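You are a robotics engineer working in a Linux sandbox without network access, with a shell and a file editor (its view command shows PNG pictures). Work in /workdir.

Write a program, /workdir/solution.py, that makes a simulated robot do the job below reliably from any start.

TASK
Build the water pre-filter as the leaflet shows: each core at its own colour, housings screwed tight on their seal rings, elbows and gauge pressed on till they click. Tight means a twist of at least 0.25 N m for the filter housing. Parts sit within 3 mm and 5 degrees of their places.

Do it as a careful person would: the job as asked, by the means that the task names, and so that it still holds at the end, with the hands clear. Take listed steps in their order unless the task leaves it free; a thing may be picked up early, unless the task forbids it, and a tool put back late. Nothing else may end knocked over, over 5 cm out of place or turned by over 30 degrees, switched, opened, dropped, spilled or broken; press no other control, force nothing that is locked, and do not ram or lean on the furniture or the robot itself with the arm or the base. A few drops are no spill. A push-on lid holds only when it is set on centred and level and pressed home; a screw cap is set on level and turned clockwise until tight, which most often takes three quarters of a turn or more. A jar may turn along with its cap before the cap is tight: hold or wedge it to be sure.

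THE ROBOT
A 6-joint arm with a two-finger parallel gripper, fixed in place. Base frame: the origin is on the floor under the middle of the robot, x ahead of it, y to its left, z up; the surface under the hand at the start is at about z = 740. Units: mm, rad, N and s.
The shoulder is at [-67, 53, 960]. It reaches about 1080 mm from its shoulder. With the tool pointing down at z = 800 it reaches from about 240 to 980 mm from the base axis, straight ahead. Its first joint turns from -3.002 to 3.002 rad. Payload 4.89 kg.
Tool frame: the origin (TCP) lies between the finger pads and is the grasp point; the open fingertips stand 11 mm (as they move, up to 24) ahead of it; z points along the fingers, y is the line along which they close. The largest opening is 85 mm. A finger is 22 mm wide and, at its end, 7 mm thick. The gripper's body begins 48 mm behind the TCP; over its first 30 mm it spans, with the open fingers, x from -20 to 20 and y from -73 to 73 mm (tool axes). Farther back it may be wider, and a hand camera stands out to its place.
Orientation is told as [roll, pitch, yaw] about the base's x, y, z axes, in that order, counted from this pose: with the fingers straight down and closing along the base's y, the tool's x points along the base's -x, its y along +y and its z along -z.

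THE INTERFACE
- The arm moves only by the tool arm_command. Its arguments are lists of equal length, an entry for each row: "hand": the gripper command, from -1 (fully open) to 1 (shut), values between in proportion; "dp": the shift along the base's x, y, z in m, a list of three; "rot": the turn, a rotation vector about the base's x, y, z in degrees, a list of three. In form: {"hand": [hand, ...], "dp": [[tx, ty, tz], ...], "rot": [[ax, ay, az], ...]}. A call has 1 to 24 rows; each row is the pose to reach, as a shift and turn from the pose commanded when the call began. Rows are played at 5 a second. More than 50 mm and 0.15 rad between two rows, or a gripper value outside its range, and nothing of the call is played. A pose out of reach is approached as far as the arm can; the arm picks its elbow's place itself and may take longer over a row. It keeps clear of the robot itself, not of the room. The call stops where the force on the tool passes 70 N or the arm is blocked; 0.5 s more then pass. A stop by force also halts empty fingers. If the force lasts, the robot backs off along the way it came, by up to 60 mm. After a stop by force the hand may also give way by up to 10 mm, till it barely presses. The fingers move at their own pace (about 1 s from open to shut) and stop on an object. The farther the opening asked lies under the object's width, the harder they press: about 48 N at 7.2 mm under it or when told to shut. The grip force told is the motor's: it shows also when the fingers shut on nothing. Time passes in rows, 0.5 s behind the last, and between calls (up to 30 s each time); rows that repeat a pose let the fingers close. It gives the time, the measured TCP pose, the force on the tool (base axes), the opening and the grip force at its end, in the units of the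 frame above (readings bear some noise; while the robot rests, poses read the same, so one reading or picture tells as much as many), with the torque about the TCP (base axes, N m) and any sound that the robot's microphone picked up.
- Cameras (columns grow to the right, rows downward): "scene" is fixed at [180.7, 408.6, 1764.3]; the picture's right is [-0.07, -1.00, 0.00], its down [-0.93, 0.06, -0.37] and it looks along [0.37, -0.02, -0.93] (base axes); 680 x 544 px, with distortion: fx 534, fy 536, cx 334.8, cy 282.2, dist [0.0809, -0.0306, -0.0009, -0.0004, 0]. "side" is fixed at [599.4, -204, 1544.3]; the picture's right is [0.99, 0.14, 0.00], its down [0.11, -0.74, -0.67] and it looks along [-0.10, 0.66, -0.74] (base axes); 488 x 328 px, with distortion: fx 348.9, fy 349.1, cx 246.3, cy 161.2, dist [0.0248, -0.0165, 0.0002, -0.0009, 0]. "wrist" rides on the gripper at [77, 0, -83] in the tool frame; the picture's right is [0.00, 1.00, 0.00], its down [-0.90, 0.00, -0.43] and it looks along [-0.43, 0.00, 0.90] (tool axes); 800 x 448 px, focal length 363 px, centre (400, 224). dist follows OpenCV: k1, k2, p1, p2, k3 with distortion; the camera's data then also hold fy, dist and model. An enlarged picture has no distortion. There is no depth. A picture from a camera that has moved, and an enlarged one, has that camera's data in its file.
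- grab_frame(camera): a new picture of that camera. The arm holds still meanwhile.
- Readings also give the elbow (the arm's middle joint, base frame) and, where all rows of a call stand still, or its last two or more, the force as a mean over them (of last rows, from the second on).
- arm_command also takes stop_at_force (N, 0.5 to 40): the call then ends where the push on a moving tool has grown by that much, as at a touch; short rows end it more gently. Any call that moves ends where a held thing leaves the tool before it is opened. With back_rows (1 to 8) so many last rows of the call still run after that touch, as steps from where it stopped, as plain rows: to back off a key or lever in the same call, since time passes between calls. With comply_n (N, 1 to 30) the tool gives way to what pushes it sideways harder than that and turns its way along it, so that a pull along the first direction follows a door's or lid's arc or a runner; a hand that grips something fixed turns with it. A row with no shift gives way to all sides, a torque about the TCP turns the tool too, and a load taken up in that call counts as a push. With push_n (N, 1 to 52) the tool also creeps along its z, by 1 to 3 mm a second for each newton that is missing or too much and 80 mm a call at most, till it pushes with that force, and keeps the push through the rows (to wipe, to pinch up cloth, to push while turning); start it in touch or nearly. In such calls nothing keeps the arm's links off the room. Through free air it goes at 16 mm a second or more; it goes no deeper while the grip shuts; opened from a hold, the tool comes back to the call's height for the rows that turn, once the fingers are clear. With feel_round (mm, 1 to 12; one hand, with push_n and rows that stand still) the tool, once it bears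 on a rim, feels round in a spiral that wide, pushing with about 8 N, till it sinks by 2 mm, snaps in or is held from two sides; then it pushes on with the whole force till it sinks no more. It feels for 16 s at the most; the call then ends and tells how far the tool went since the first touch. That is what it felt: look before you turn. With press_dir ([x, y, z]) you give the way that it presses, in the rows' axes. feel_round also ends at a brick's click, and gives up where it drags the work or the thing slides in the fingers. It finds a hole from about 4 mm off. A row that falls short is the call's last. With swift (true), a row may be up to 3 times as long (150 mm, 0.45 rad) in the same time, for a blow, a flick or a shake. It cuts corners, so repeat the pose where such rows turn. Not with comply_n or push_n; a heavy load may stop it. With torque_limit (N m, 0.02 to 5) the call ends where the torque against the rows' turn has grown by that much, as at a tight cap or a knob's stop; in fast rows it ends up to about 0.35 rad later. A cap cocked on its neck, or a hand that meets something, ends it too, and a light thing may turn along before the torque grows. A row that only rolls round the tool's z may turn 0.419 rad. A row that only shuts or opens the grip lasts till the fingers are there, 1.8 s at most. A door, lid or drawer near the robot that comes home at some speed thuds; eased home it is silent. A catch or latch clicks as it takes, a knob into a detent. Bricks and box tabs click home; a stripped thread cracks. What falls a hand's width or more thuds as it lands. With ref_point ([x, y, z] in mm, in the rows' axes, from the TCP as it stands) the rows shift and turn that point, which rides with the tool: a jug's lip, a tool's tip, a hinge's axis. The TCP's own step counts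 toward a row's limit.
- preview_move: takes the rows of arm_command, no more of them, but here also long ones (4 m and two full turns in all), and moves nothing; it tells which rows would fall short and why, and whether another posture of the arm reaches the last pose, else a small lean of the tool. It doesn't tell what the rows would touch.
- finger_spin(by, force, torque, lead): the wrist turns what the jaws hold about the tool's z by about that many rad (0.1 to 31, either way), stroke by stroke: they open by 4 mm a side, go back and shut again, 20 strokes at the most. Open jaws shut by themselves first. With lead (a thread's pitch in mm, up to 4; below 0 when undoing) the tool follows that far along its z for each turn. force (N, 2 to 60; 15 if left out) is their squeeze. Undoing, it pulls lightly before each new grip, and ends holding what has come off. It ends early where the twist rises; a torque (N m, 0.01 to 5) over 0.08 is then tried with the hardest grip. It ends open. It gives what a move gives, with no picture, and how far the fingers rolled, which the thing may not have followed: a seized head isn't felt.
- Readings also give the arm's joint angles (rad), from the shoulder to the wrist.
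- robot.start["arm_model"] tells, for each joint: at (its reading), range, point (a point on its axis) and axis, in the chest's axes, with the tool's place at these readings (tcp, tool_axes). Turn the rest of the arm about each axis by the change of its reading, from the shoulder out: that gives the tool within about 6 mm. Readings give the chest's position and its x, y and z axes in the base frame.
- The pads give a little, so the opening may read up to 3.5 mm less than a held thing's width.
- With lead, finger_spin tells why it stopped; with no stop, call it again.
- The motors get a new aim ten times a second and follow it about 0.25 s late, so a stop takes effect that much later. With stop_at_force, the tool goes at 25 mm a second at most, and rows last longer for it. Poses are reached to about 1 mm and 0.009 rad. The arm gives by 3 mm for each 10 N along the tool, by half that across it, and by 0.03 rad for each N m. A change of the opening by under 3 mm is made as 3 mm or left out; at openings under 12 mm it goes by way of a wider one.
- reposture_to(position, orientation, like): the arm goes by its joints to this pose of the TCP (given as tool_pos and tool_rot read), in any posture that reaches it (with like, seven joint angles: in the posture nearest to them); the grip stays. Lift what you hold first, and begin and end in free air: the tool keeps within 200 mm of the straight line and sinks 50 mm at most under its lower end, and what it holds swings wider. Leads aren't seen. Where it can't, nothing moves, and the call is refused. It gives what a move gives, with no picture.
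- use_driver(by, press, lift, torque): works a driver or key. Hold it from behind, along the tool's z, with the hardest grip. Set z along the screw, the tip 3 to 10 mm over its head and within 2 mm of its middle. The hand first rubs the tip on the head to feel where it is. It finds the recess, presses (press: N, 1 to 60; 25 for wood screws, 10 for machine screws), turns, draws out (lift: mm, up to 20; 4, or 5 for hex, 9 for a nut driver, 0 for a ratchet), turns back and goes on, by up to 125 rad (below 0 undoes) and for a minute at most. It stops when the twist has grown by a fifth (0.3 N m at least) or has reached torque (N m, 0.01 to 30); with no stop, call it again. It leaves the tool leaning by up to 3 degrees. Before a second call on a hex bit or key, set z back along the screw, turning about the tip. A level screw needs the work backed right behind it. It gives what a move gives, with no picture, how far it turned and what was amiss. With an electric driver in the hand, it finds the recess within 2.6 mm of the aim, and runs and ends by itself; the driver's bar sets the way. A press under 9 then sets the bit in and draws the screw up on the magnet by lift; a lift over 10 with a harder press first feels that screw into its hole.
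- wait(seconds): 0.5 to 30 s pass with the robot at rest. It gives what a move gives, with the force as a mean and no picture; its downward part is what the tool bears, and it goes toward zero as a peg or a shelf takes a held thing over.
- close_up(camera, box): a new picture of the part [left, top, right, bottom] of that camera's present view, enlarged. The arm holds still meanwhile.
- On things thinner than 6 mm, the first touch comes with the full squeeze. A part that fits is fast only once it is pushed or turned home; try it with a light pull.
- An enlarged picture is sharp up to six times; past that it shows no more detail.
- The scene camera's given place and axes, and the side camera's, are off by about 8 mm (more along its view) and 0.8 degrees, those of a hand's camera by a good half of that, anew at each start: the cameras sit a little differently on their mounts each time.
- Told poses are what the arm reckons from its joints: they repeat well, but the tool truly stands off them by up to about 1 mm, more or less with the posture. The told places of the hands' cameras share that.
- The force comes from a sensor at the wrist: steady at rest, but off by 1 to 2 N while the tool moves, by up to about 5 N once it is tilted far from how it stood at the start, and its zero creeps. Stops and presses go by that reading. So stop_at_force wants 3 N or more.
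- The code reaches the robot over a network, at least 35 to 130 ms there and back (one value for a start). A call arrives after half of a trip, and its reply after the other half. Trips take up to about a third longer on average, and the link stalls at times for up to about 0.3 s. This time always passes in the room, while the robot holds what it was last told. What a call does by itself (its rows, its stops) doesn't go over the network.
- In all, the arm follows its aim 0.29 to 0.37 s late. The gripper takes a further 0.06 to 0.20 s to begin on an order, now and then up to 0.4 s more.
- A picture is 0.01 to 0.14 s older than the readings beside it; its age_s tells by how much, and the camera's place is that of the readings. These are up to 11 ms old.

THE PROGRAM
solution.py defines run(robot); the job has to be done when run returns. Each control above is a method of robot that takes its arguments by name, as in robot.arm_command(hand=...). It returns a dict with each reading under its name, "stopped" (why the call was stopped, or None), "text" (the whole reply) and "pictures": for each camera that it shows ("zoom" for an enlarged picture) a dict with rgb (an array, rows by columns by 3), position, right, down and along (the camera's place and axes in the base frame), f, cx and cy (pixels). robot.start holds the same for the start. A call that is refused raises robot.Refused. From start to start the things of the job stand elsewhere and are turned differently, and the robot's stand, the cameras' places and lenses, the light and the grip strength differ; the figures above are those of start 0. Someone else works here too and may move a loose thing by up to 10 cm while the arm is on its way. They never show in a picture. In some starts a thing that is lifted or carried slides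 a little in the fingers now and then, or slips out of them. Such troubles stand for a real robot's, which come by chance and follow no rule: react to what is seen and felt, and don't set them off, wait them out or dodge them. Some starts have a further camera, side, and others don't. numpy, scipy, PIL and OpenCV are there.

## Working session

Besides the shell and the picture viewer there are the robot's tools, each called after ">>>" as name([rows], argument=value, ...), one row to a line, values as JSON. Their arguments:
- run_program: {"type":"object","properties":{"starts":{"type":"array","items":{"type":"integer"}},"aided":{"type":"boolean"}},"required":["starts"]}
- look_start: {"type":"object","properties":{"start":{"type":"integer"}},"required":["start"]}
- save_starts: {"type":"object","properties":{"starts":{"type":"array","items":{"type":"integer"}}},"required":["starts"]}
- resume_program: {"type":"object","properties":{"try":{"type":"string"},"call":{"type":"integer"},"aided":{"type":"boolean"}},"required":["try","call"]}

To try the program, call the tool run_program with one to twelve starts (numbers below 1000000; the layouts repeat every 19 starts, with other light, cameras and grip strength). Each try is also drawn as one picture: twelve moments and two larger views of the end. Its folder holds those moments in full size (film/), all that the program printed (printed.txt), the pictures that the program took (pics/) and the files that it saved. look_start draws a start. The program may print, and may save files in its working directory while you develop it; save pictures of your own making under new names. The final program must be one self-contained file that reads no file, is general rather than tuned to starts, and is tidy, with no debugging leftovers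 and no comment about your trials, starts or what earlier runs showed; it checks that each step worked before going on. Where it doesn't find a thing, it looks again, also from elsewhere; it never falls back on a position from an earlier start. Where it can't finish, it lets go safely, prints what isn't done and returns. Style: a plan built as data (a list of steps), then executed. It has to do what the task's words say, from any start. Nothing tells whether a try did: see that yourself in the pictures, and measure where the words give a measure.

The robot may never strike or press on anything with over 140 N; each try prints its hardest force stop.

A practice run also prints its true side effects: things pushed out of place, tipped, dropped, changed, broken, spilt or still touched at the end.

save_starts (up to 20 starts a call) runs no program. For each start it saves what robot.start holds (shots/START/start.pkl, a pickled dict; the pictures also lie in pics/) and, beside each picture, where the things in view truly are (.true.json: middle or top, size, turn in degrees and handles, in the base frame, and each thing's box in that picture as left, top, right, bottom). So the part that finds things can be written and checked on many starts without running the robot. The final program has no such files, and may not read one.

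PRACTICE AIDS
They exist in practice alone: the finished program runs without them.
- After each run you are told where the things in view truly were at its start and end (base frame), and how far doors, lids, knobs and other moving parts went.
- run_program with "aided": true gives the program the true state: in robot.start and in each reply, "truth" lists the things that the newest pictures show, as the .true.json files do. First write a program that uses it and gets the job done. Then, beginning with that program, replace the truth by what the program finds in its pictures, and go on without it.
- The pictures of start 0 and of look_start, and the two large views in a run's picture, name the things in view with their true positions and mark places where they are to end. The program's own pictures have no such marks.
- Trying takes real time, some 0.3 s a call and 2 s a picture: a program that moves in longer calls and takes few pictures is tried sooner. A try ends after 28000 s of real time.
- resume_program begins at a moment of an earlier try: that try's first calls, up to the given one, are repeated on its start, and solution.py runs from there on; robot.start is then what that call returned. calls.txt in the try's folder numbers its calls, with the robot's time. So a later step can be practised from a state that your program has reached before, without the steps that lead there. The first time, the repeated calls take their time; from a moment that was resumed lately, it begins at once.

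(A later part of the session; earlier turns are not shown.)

View /workdir/v/sc0.png

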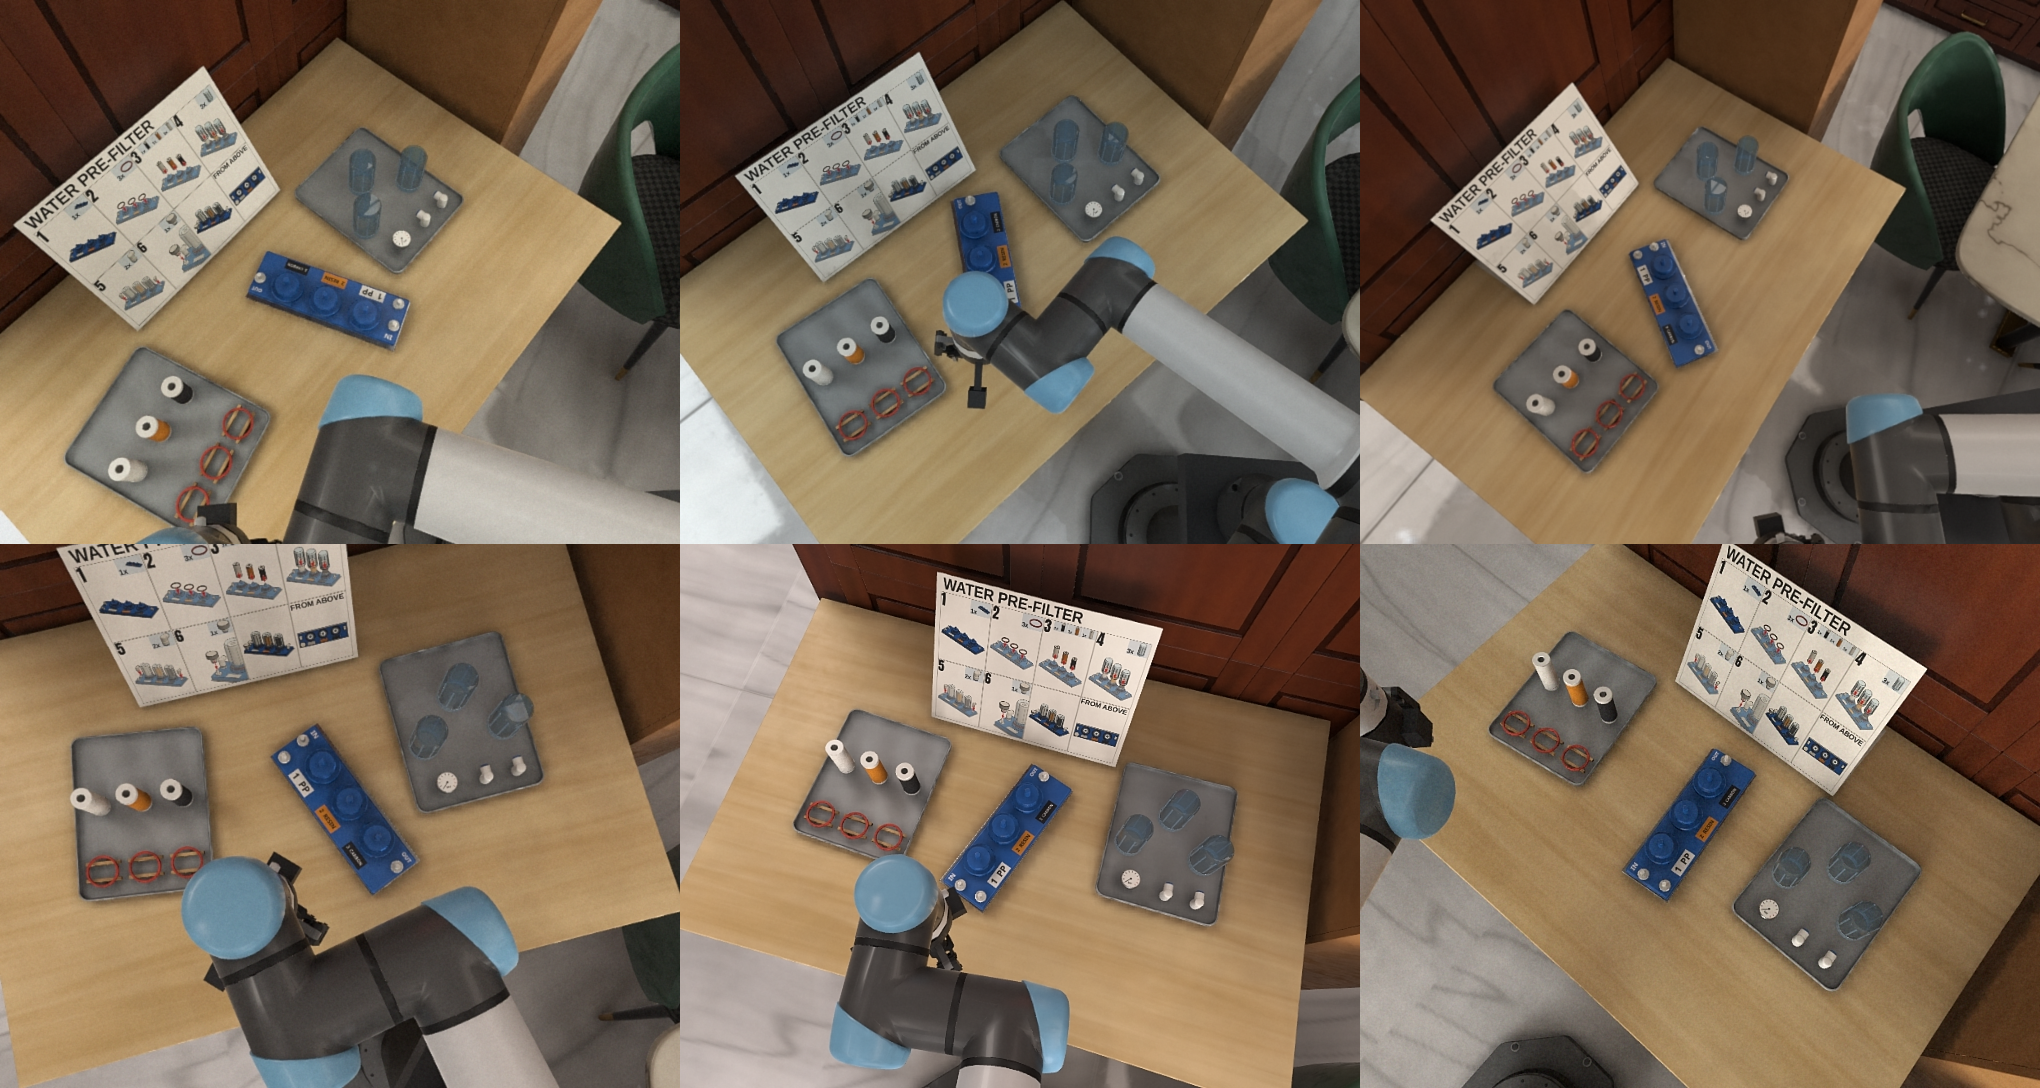

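```bash
cd /workdir && ls runs/004_start16 runs/004_start3 runs/009_start16 runs/010_start16 | grep -v pkl | tr '\n' ' '; cat runs/010_start16/printed.txt | cut -c1-260 | head -90; cat shots/0/pics/*scene.json; grep -E "manifold" v/truth.txt
```

```text
runs/004_start16: calls.txt core_low_3.png core_top_4.png elbow_low_5.png elbow_top2_5.png elbow_top_5.png film film.png fing0.png fing20.png fing40.png fing56.png fing70.png gauge_top_5.png low0_2.png low1_2.png low2_2.png near0_2.png near1_2.png near2_2.png near3_2.png near4_2.png near5_2.png near6_2.png pics printed.txt ring_low_4.png ring_top_4.png solution.py top-100_1.png top-20_1.png top140_1.png top195_1.png top60_1.png  runs/004_start3: calls.txt core_low_3.png core_top_4.png elbow_low_5.png elbow_top2_5.png elbow_top_5.png film film.png fing0.png fing20.png fing40.png fing56.png fing70.png gauge_top_5.png low0_2.png low1_2.png low2_2.png near0_2.png near1_2.png near2_2.png near3_2.png near4_2.png near5_2.png near6_2.png pics printed.txt ring_low_4.png ring_top_4.png solution.py top-100_1.png top-20_1.png top140_1.png top195_1.png top60_1.png  runs/009_start16: calls.txt film film.png h_end.png pics printed.txt solution.py  runs/010_start16: calls.txt e_0.png e_1.png e_2.png e_3.png e_4.png e_5.png film film.png g_0.png g_1.png g_2.png g_3.png g_4.png g_5.png pics printed.txt solution.py at             t=253.1 p=[690.7, 213.1, 785.6] r=[  0.     0.11 -43.89] F=[0.0, -0.2, 0.0] T=[0.02, 0.02, 0.0] op=45.4 g=0.1 {}
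grip           t=254.7 p=[690.8, 213.1, 785.2] r=[  0.     0.11 -43.89] F=[0.3, 0.0, 0.3] T=[0.0, 0.05, 0.0] op=28.1 g=49.0 {}
[('manifold', [516.0, 516.0, 774.0], 106.0, 0, [740.0, 808.0]), (' fitting', [690.0, 214.0, 876.0], -44.0, 0, [859.0, 894.0]), (' fitting', [733.0, 171.0, 761.0], -44.0, 0, [744.0, 778.0]), ('re gauge', [638.0, 267.0, 762.0], -44.0, 0, [744.0, 780.0])]
over           t=262.7 p=[542.4, 373.9, 826.7] r=[ -0.11   0.23 106.  ] F=[0.5, 0.0, 0.0] T=[-0.01, 0.05, 0.0] op=28.1 g=48.9 {}
down           t=267.4 p=[542.3, 374.2, 820.9] r=[ -0.11   0.23 106.  ] F=[0.5, -0.4, 0.6] T=[0.07, 0.05, 0.01] op=28.1 g=49.4 {'stopped': 'stopped in row 20: the force on the tool changed by as much as was asked; the commanded po'}
bottom 39.60000000000002
press          t=268.9 p=[542.3, 374.2, 820.9] r=[ -0.11   0.23 106.  ] F=[0.0, -0.5, 2.7] T=[0.04, 0.06, 0.01] op=28.1 g=49.2 {}
bottom 39.60000000000002
press          t=270.5 p=[542.3, 374.2, 820.9] r=[ -0.11   0.23 106.  ] F=[-1.2, -1.0, 7.5] T=[0.01, 0.09, 0.01] op=28.1 g=49.0 {}
bottom 39.60000000000002
press          t=272.0 p=[542.3, 374.2, 820.9] r=[ -0.11   0.23 106.  ] F=[-1.6, -1.4, 9.8] T=[0.02, 0.12, 0.01] op=28.1 g=49.1 {}
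bottom 39.60000000000002
press          t=273.5 p=[542.3, 374.2, 820.9] r=[ -0.11   0.29 106.  ] F=[-2.7, -1.9, 14.3] T=[-0.01, 0.17, 0.01] op=28.1 g=48.8 {}
bottom 39.60000000000002
press          t=275.1 p=[542.4, 374.2, 820.9] r=[ -0.11   0.29 106.  ] F=[-3.3, -2.0, 16.6] T=[-0.04, 0.17, 0.0] op=28.1 g=48.7 {}
bottom 39.60000000000002
press          t=276.6 p=[542.4, 374.3, 820.9] r=[ -0.11   0.29 106.  ] F=[-4.4, -2.6, 21.1] T=[-0.07, 0.23, 0.01] op=28.1 g=48.5 {}
bottom 39.60000000000002
press          t=278.1 p=[542.4, 374.3, 820.9] r=[ -0.11   0.29 106.  ] F=[-5.0, -2.9, 23.4] T=[-0.07, 0.22, 0.0] op=28.1 g=48.9 {}
bottom 39.60000000000002
press          t=279.6 p=[542.5, 374.3, 820.9] r=[ -0.11   0.29 106.  ] F=[-6.0, -3.4, 28.0] T=[-0.1, 0.28, 0.0] op=28.1 g=49.1 {}
bottom 39.60000000000002
press          t=281.2 p=[542.6, 374.4, 820.8] r=[ -0.11   0.29 106.  ] F=[-6.8, -3.6, 30.2] T=[-0.13, 0.27, 0.0] op=28.1 g=49.0 {}
bottom 39.5
press          t=282.7 p=[542.5, 374.3, 820.8] r=[ -0.29   0.17 106.  ] F=[-5.6, -2.4, 34.3] T=[-0.1, 0.22, -0.01] op=28.1 g=48.1 {}
bottom 39.5
press          t=284.2 p=[542.7, 374.4, 820.8] r=[ -0.11   0.29 106.  ] F=[-8.0, -4.0, 36.8] T=[-0.19, 0.3, -0.01] op=28.1 g=48.9 {}
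bottom 39.5
press          t=285.8 p=[542.6, 374.3, 820.8] r=[ -0.29   0.29 106.  ] F=[-6.6, -3.0, 40.9] T=[-0.12, 0.3, 0.0] op=28.1 g=48.8 {}
bottom 39.5
clock: 285.8
tool_pos: [542.6, 374.3, 820.8]
tool_rot: [-0.005, 0.005, 1.85]
ft_force: [-6.6, -3.0, 40.9]
ft_torque: [-0.12, 0.3, 0.0]
opening: 28.1
grasp_force: 48.8
joint angles: [0.442, 0.517, 0.0, 1.806, 2.327, 1.576, -1.408]
elbow: [247.0, 96.0, 1330.1]
joints allow a turn about the tool's z of: [4.363, -1.571]
chest position: [-0.7, -0.6, 960.1]
chest axes: [[1.0, 0.0, 0.0009], [0.0, 1.0, 0.0006], [-0.0009, -0.0006, 1.0]]
stops so far: 1, the hardest at 70 N
[('manifold', [516.0, 516.0, 774.0], 106.0, 0, [740.0, 808.0]), (' fitting', [544.0, 371.0, 799.0], 105.0, 0, [782.0, 816.0]), (' fitting', [733.0, 171.0, 761.0], -44.0, 0, [744.0, 778.0]), ('re gauge', [638.0, 267.0, 762.0], -44.0, 0, [744.0, 780.0])]
pull           t=287.4 p=[542.7, 374.3, 820.8] r=[ -0.29   0.17 106.  ] F=[-0.5, -0.1, 13.5] T=[0.05, 0.04, 0.0] op=28.1 g=48.6 {}
bottom 39.5
pull           t=288.9 p=[542.5, 374.1, 820.8] r=[ -0.29   0.11 106.  ] F=[1.4, 0.8, 4.7] T=[0.07, -0.01, 0.01] op=28.1 g=48.4 {}
bottom 39.5
pull           t=290.5 p=[542.5, 374.2, 820.8] r=[ -0.11   0.17 106.  ] F=[0.2, -0.4, 0.4] T=[0.06, 0.02, 0.0] op=28.1 g=48.7 {}
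bottom 39.5
pull           t=292.0 p=[542.5, 374.3, 821.7] r=[ -0.11   0.17 106.  ] F=[0.4, -0.4, -0.3] T=[0.06, 0.05, 0.0] op=28.1 g=48.5 {}
bottom 40.40000000000009
pull           t=293.5 p=[542.6, 374.1, 823.9] r=[ -0.11   0.17 106.  ] F=[0.3, -0.5, -0.6] T=[0.07, 0.05, 0.02] op=28.1 g=49.0 {}
bottom 42.60000000000002
pull           t=295.1 p=[542.6, 374.0, 824.8] r=[ -0.11   0.17 106.  ] F=[0.2, -0.2, -0.7] T=[0.04, 0.03, 0.0] op=28.1 g=48.8 {}
bottom 43.5
pull           t=296.6 p=[542.5, 374.4, 826.4] r=[ -0.11   0.17 106.  ] F=[0.5, -0.4, -0.5] T=[0.06, 0.1, -0.02] op=28.1 g=48.9 {}
bottom 45.10000000000002
pull           t=298.1 p=[542.5, 374.3, 828.1] r=[ -0.11   0.17 106.  ] F=[0.6, -0.1, -0.5] T=[0.02, 0.1, -0.02] op=28.1 g=48.8 {}
bottom 46.80000000000007
pull           t=299.7 p=[542.2, 374.2, 829.7] r=[ -0.11   0.17 106.  ] F=[0.3, -0.3, -0.7] T=[0.05, 0.05, -0.04] op=28.1 g=49.0 {}
bottom 48.40000000000009
pull           t=301.2 p=[542.5, 374.1, 830.9] r=[ -0.11   0.17 106.  ] F=[0.1, -0.2, -0.8] T=[0.02, 0.03, -0.03] op=28.1 g=48.8 {}
bottom 49.60000000000002
pull           t=302.7 p=[542.5, 374.1, 832.6] r=[ -0.11   0.17 106.  ] F=[0.2, -0.5, -0.9] T=[0.08, 0.03, -0.03] op=28.1 g=48.7 {}
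bottom 51.30000000000007
pull           t=304.2 p=[542.4, 374.4, 834.4] r=[ -0.11   0.17 106.  ] F=[0.7, -0.5, -0.8] T=[0.07, 0.13, -0.02] op=28.1 g=48.7 {}
bottom 53.10000000000002
[('manifold', [516.0, 516.0, 774.0], 106.0, 0, [740.0, 808.0]), (' fitting', [530.0, 290.0, 750.0], 93.0, 92, [738.0, 761.0]), (' fitting', [733.0, 171.0, 761.0], -44.0, 0, [744.0, 778.0]), ('re gauge', [638.0, 267.0, 762.0], -44.0, 0, [744.0, 780.0])]
at             t=314.4 p=[639.1, 267.4, 785.2] r=[  0.     0.   -43.72] F=[0.5, -0.2, 0.2] T=[0.03, 0.08, 0.02] op=55.4 g=0.0 {}
grip           t=316.1 p=[639.1, 267.4, 785.4] r=[  0.11  -0.11 -43.72] F=[0.5, -0.4, 0.2] T=[0.05, 0.1, 0.02] op=38.2 g=48.7 {}
[('manifold', [516.0, 516.0, 774.0], 106.0, 0, [740.0, 808.0]), (' fitting', [530.0, 290.0, 750.0], 93.0, 92, [738.0, 761.0]), (' fitting', [733.0, 171.0, 761.0], -44.0, 0, [744.0, 778.0]), ('re gauge', [637.0, 268.0, 877.0], -51.0, 0, [859.0, 895.0])]
over           t=325.9 p=[588.9, 392.8, 826.3] r=[  0.11   0.   145.93] F=[0.5, -0.3, -0.2] T=[0.03, 0.05, 0.0] op=37.4 g=48.8 {}
down           t=329.5 p=[588.9, 393.0, 823.3] r=[  0.11   0.   145.93] F=[0.9, -0.3, 0.6] T=[0.07, 0.09, 0.0] op=37.4 g=48.4 {'stopped': 'stopped in row 14: the force on the tool changed by as much as was asked; the commanded po'}
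bottom 41.89999999999998
press          t=334.2 p=[588.9, 392.8, 796.7] r=[ -0.11   0.   145.88] F=[-11.8, -6.3, 45.9] T=[-0.13, 0.19, -0.01] op=34.9 g=47.9 {'heard': 'snap'}
bottom 15.300000000000068
clock: 334.2
tool_pos: [588.9, 392.8, 796.7]
tool_rot: [-0.002, 0.0, 2.546]
ft_force: [-11.8, -6.3, 45.9]
mean force: [-7.06, -5.09, 34.2]
ft_torque: [-0.13, 0.19, -0.01]
opening: 34.9
grasp_force: 47.9
joint angles: [0.435, 0.642, 0.0, 1.663, 2.306, 1.571, -2.112]
elbow: [288.0, 113.0, 1300.0]
joints allow a turn about the tool's z of: [5.061, -0.873]
chest position: [-1.0, -0.6, 959.8]
chest axes: [[1.0, 0.0, 0.0012], [0.0, 1.0, 0.0007], [-0.0012, -0.0007, 1.0]]
{"position": [180.7, 408.6, 1764.3], "right": [-0.0653, -0.9979, 0.0], "down": [-0.9266, 0.0606, -0.3712], "along": [0.3704, -0.0242, -0.9285], "f": 534.0, "cx": 334.8, "cy": 282.2, "fy": 536.0, "dist": [0.0809, -0.0306, -0.0009, -0.0004, 0], "model": "radial", "age_s": 0.099}    ('filter manifold', (556.0, 403.0, 774.0)) [320.0, 110.0, 68.0] 65.0 [740.0, 808.0]
    ('filter manifold', (542.0, 538.0, 774.0)) [320.0, 110.0, 68.0] 15.0 [740.0, 808.0]
    ('filter manifold', (513.0, 553.0, 774.0)) [320.0, 110.0, 68.0] -167.0 [740.0, 808.0]
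    ('filter manifold', (396.0, 450.0, 774.0)) [320.0, 110.0, 68.0] -113.0 [740.0, 808.0]
    ('filter manifold', (434.0, 587.0, 774.0)) [320.0, 110.0, 68.0] 25.0 [740.0, 808.0]
    ('filter manifold', (504.0, 611.0, 774.0)) [320.0, 110.0, 68.0] 51.0 [740.0, 808.0]
    ('filter manifold', (529.0, 484.0, 774.0)) [320.0, 110.0, 68.0] 22.0 [740.0, 808.0]
    ('filter manifold', (415.0, 500.0, 774.0)) [320.0, 110.0, 68.0] -116.0 [740.0, 808.0]
    ('filter manifold', (524.0, 436.0, 774.0)) [320.0, 110.0, 68.0] -117.0 [740.0, 808.0]
    ('filter manifold', (429.0, 426.0, 774.0)) [320.0, 110.0, 68.0] -170.0 [740.0, 808.0]
    ('filter manifold', (475.0, 478.0, 774.0)) [320.0, 110.0, 68.0] 34.0 [740.0, 808.0]
    ('filter manifold', (509.0, 528.0, 774.0)) [320.0, 110.0, 68.0] 21.0 [740.0, 808.0]
    ('filter manifold', (473.0, 529.0, 774.0)) [320.0, 110.0, 68.0] 47.0 [740.0, 808.0]
    ('filter manifold', (505.0, 644.0, 774.0)) [320.0, 110.0, 68.0] -34.0 [740.0, 808.0]
    ('filter manifold', (519.0, 474.0, 774.0)) [320.0, 110.0, 68.0] -170.0 [740.0, 808.0]
    ('filter manifold', (436.0, 564.0, 774.0)) [320.0, 110.0, 68.0] 98.0 [740.0, 808.0]
    ('filter manifold', (516.0, 517.0, 774.0)) [320.0, 110.0, 68.0] 106.0 [740.0, 808.0]
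    ('filter manifold', (355.0, 500.0, 774.0)) [320.0, 110.0, 68.0] -120.0 [740.0, 808.0]
    ('filter manifold', (339.0, 490.0, 774.0)) [320.0, 110.0, 68.0] 2.0 [740.0, 808.0]
```

```bash
cd /workdir && cat dev/mont.py && R=runs/004_start16 && python dev/mont.py v/a.png 2 1 $R/top60_1.png $R/near0_2.png $R/ring_top_4.png $R/core_top_4.png $R/elbow_top_5.png $R/gauge_top_5.png && R=runs/010_start16 && python dev/mont.py v/b.png 2 1 $R/e_0.png $R/e_2.png $R/e_3.png $R/e_4.png $R/g_0.png $R/g_2.png $R/g_3.png $R/g_5.png
```

```text
import sys,cv2,numpy as np
# mont.py out cols scale files...
out,cols,sc=sys.argv[1],int(sys.argv[2]),float(sys.argv[3])
ims=[cv2.imread(f) for f in sys.argv[4:]]
h=max(i.shape[0] for i in ims); w=max(i.shape[1] for i in ims)
L=[]
for f,i in zip(sys.argv[4:],ims):
    c=np.zeros((h,w,3),np.uint8); c[:i.shape[0],:i.shape[1]]=i
    c=cv2.resize(c,None,fx=sc,fy=sc,interpolation=cv2.INTER_AREA if sc<1 else cv2.INTER_CUBIC)
    cv2.putText(c,'/'.join(f.split('/')[-3:])[-44:],(3,12),0,0.42,(0,255,255),1)
    L.append(c)
while len(L)%cols: L.append(np.zeros_like(L[0]))
cv2.imwrite(out,np.vstack([np.hstack(L[i:i+cols]) for i in range(0,len(L),cols)]))
```

View /workdir/v/a.png

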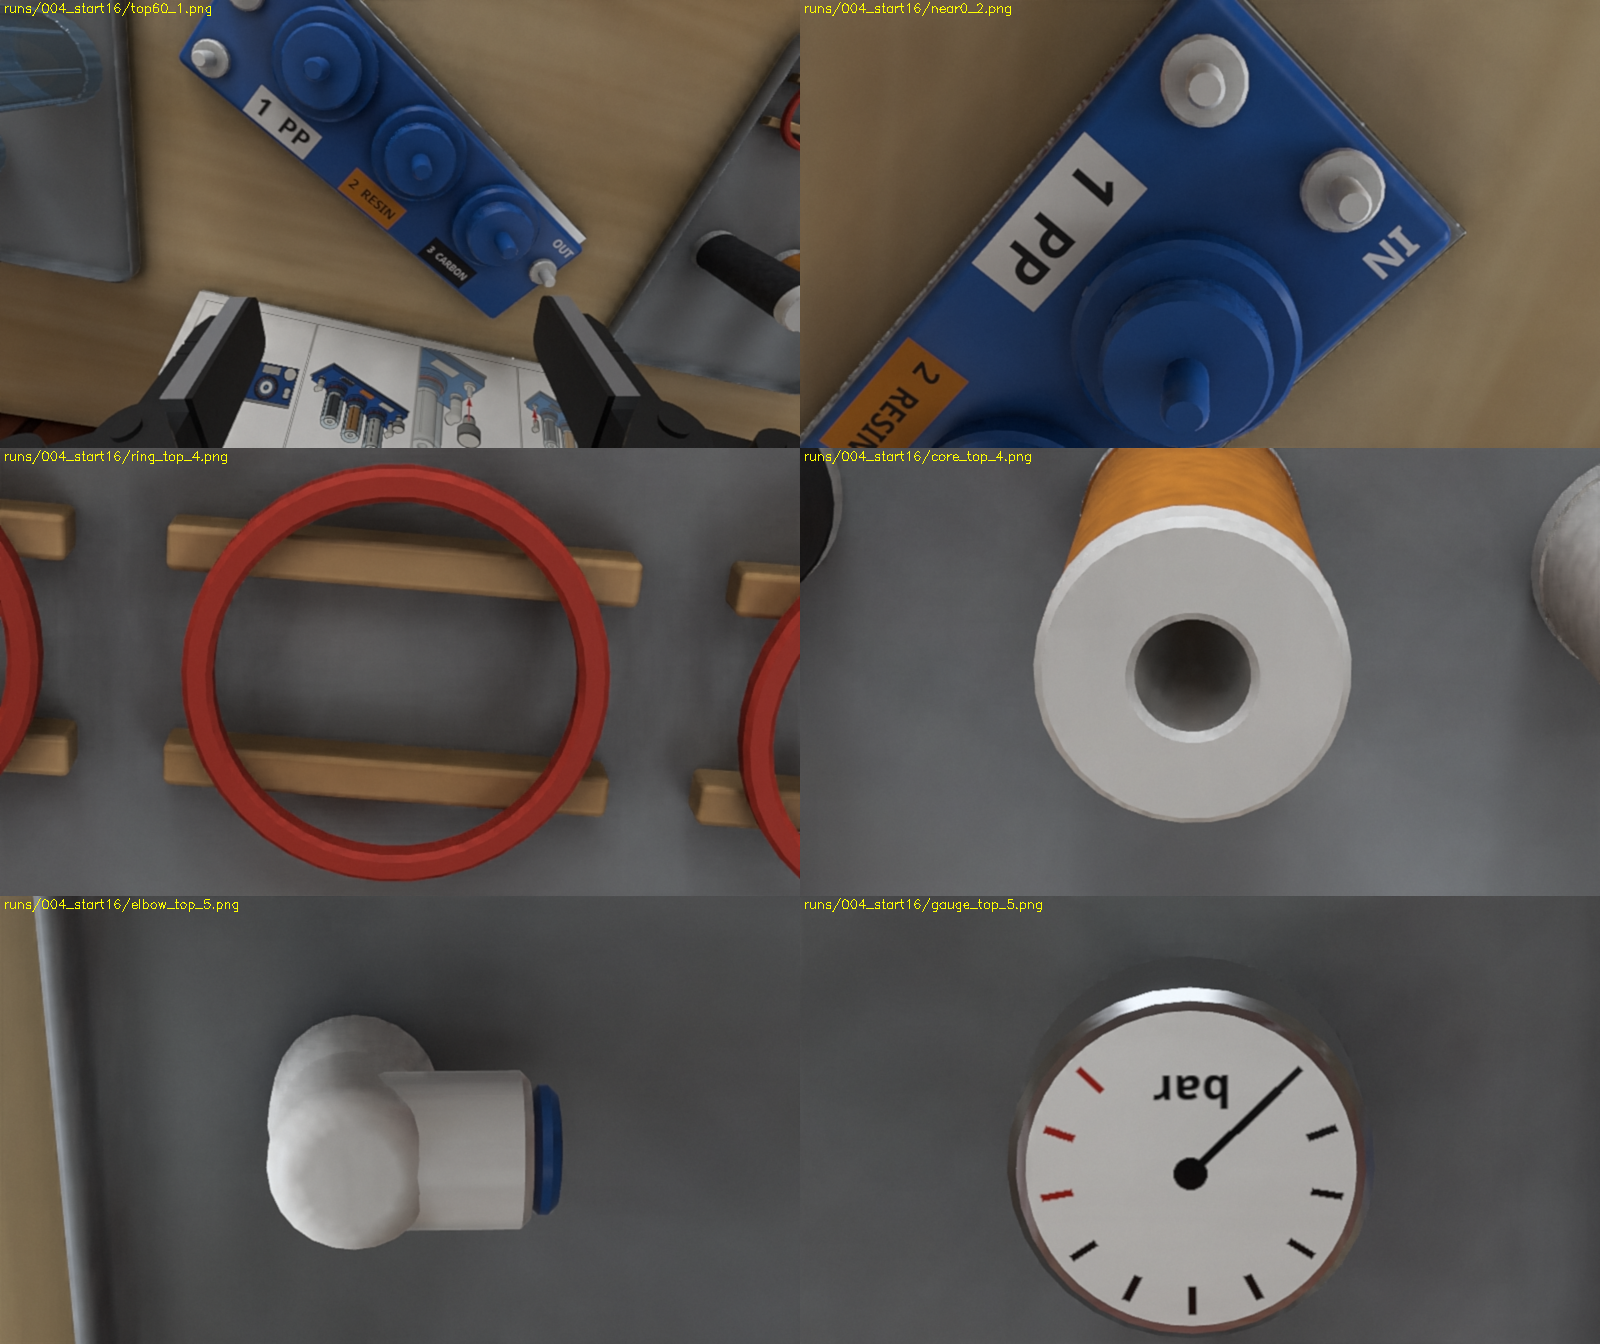

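View /workdir/v/b.png

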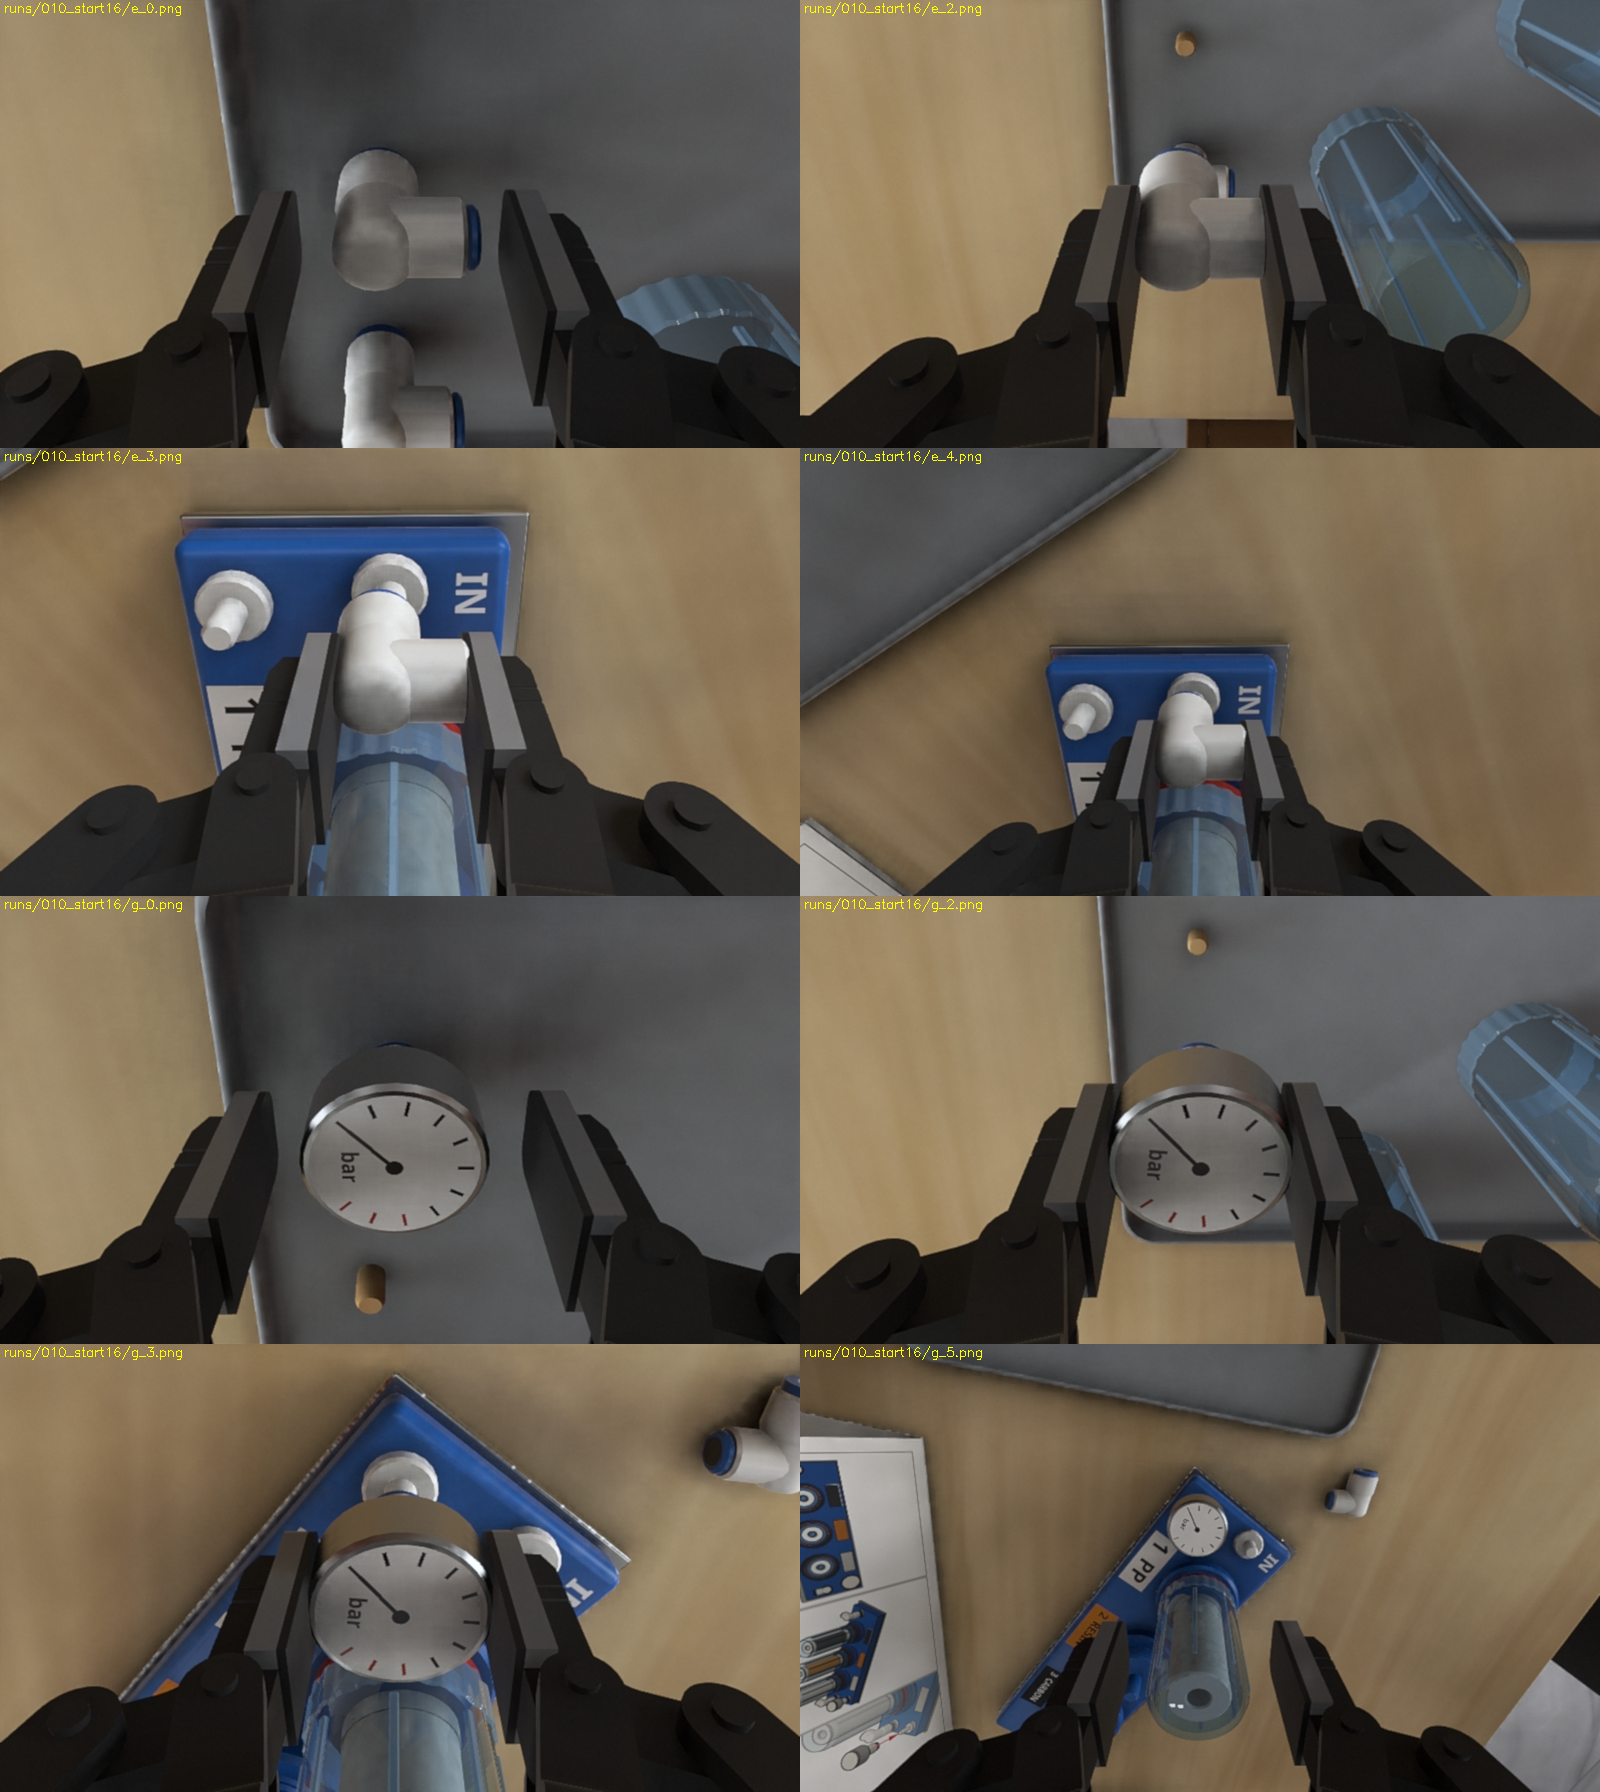

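```bash
cd /workdir && ls runs/005_start16 runs/006_start16 runs/007_start16 runs/008_start16 | grep png | tr '\n' ' '
```

```text
film.png r_48.png r_52.png r_55.png r_66.png r_above.png r_down.png r_end.png r_lift.png r_over.png r_over2.png film.png r_down.png r_end.png r_lift.png r_open.png r_over2.png r_w0.png r_w1.png r_w2.png r_w3.png r_w4.png r_w5.png r_wend.png c_0.png c_1.png c_2.png c_3.png c_4.png film.png h_0.png h_1.png h_2.png h_3.png h_4.png h_5.png film.png h_1.png h_s0.png h_s1.png h_s2.png 
```

```bash
cd /workdir && python dev/mont.py v/a.png 2 1 runs/006_start16/r_lift.png runs/006_start16/r_over2.png runs/006_start16/r_end.png runs/007_start16/c_1.png runs/007_start16/c_2.png runs/007_start16/c_3.png  && python dev/mont.py v/b.png 2 1 runs/007_start16/h_0.png runs/007_start16/h_1.png runs/007_start16/h_2.png runs/007_start16/h_3.png runs/007_start16/h_4.png runs/009_start16/h_end.png
```

```text
(no output)
```

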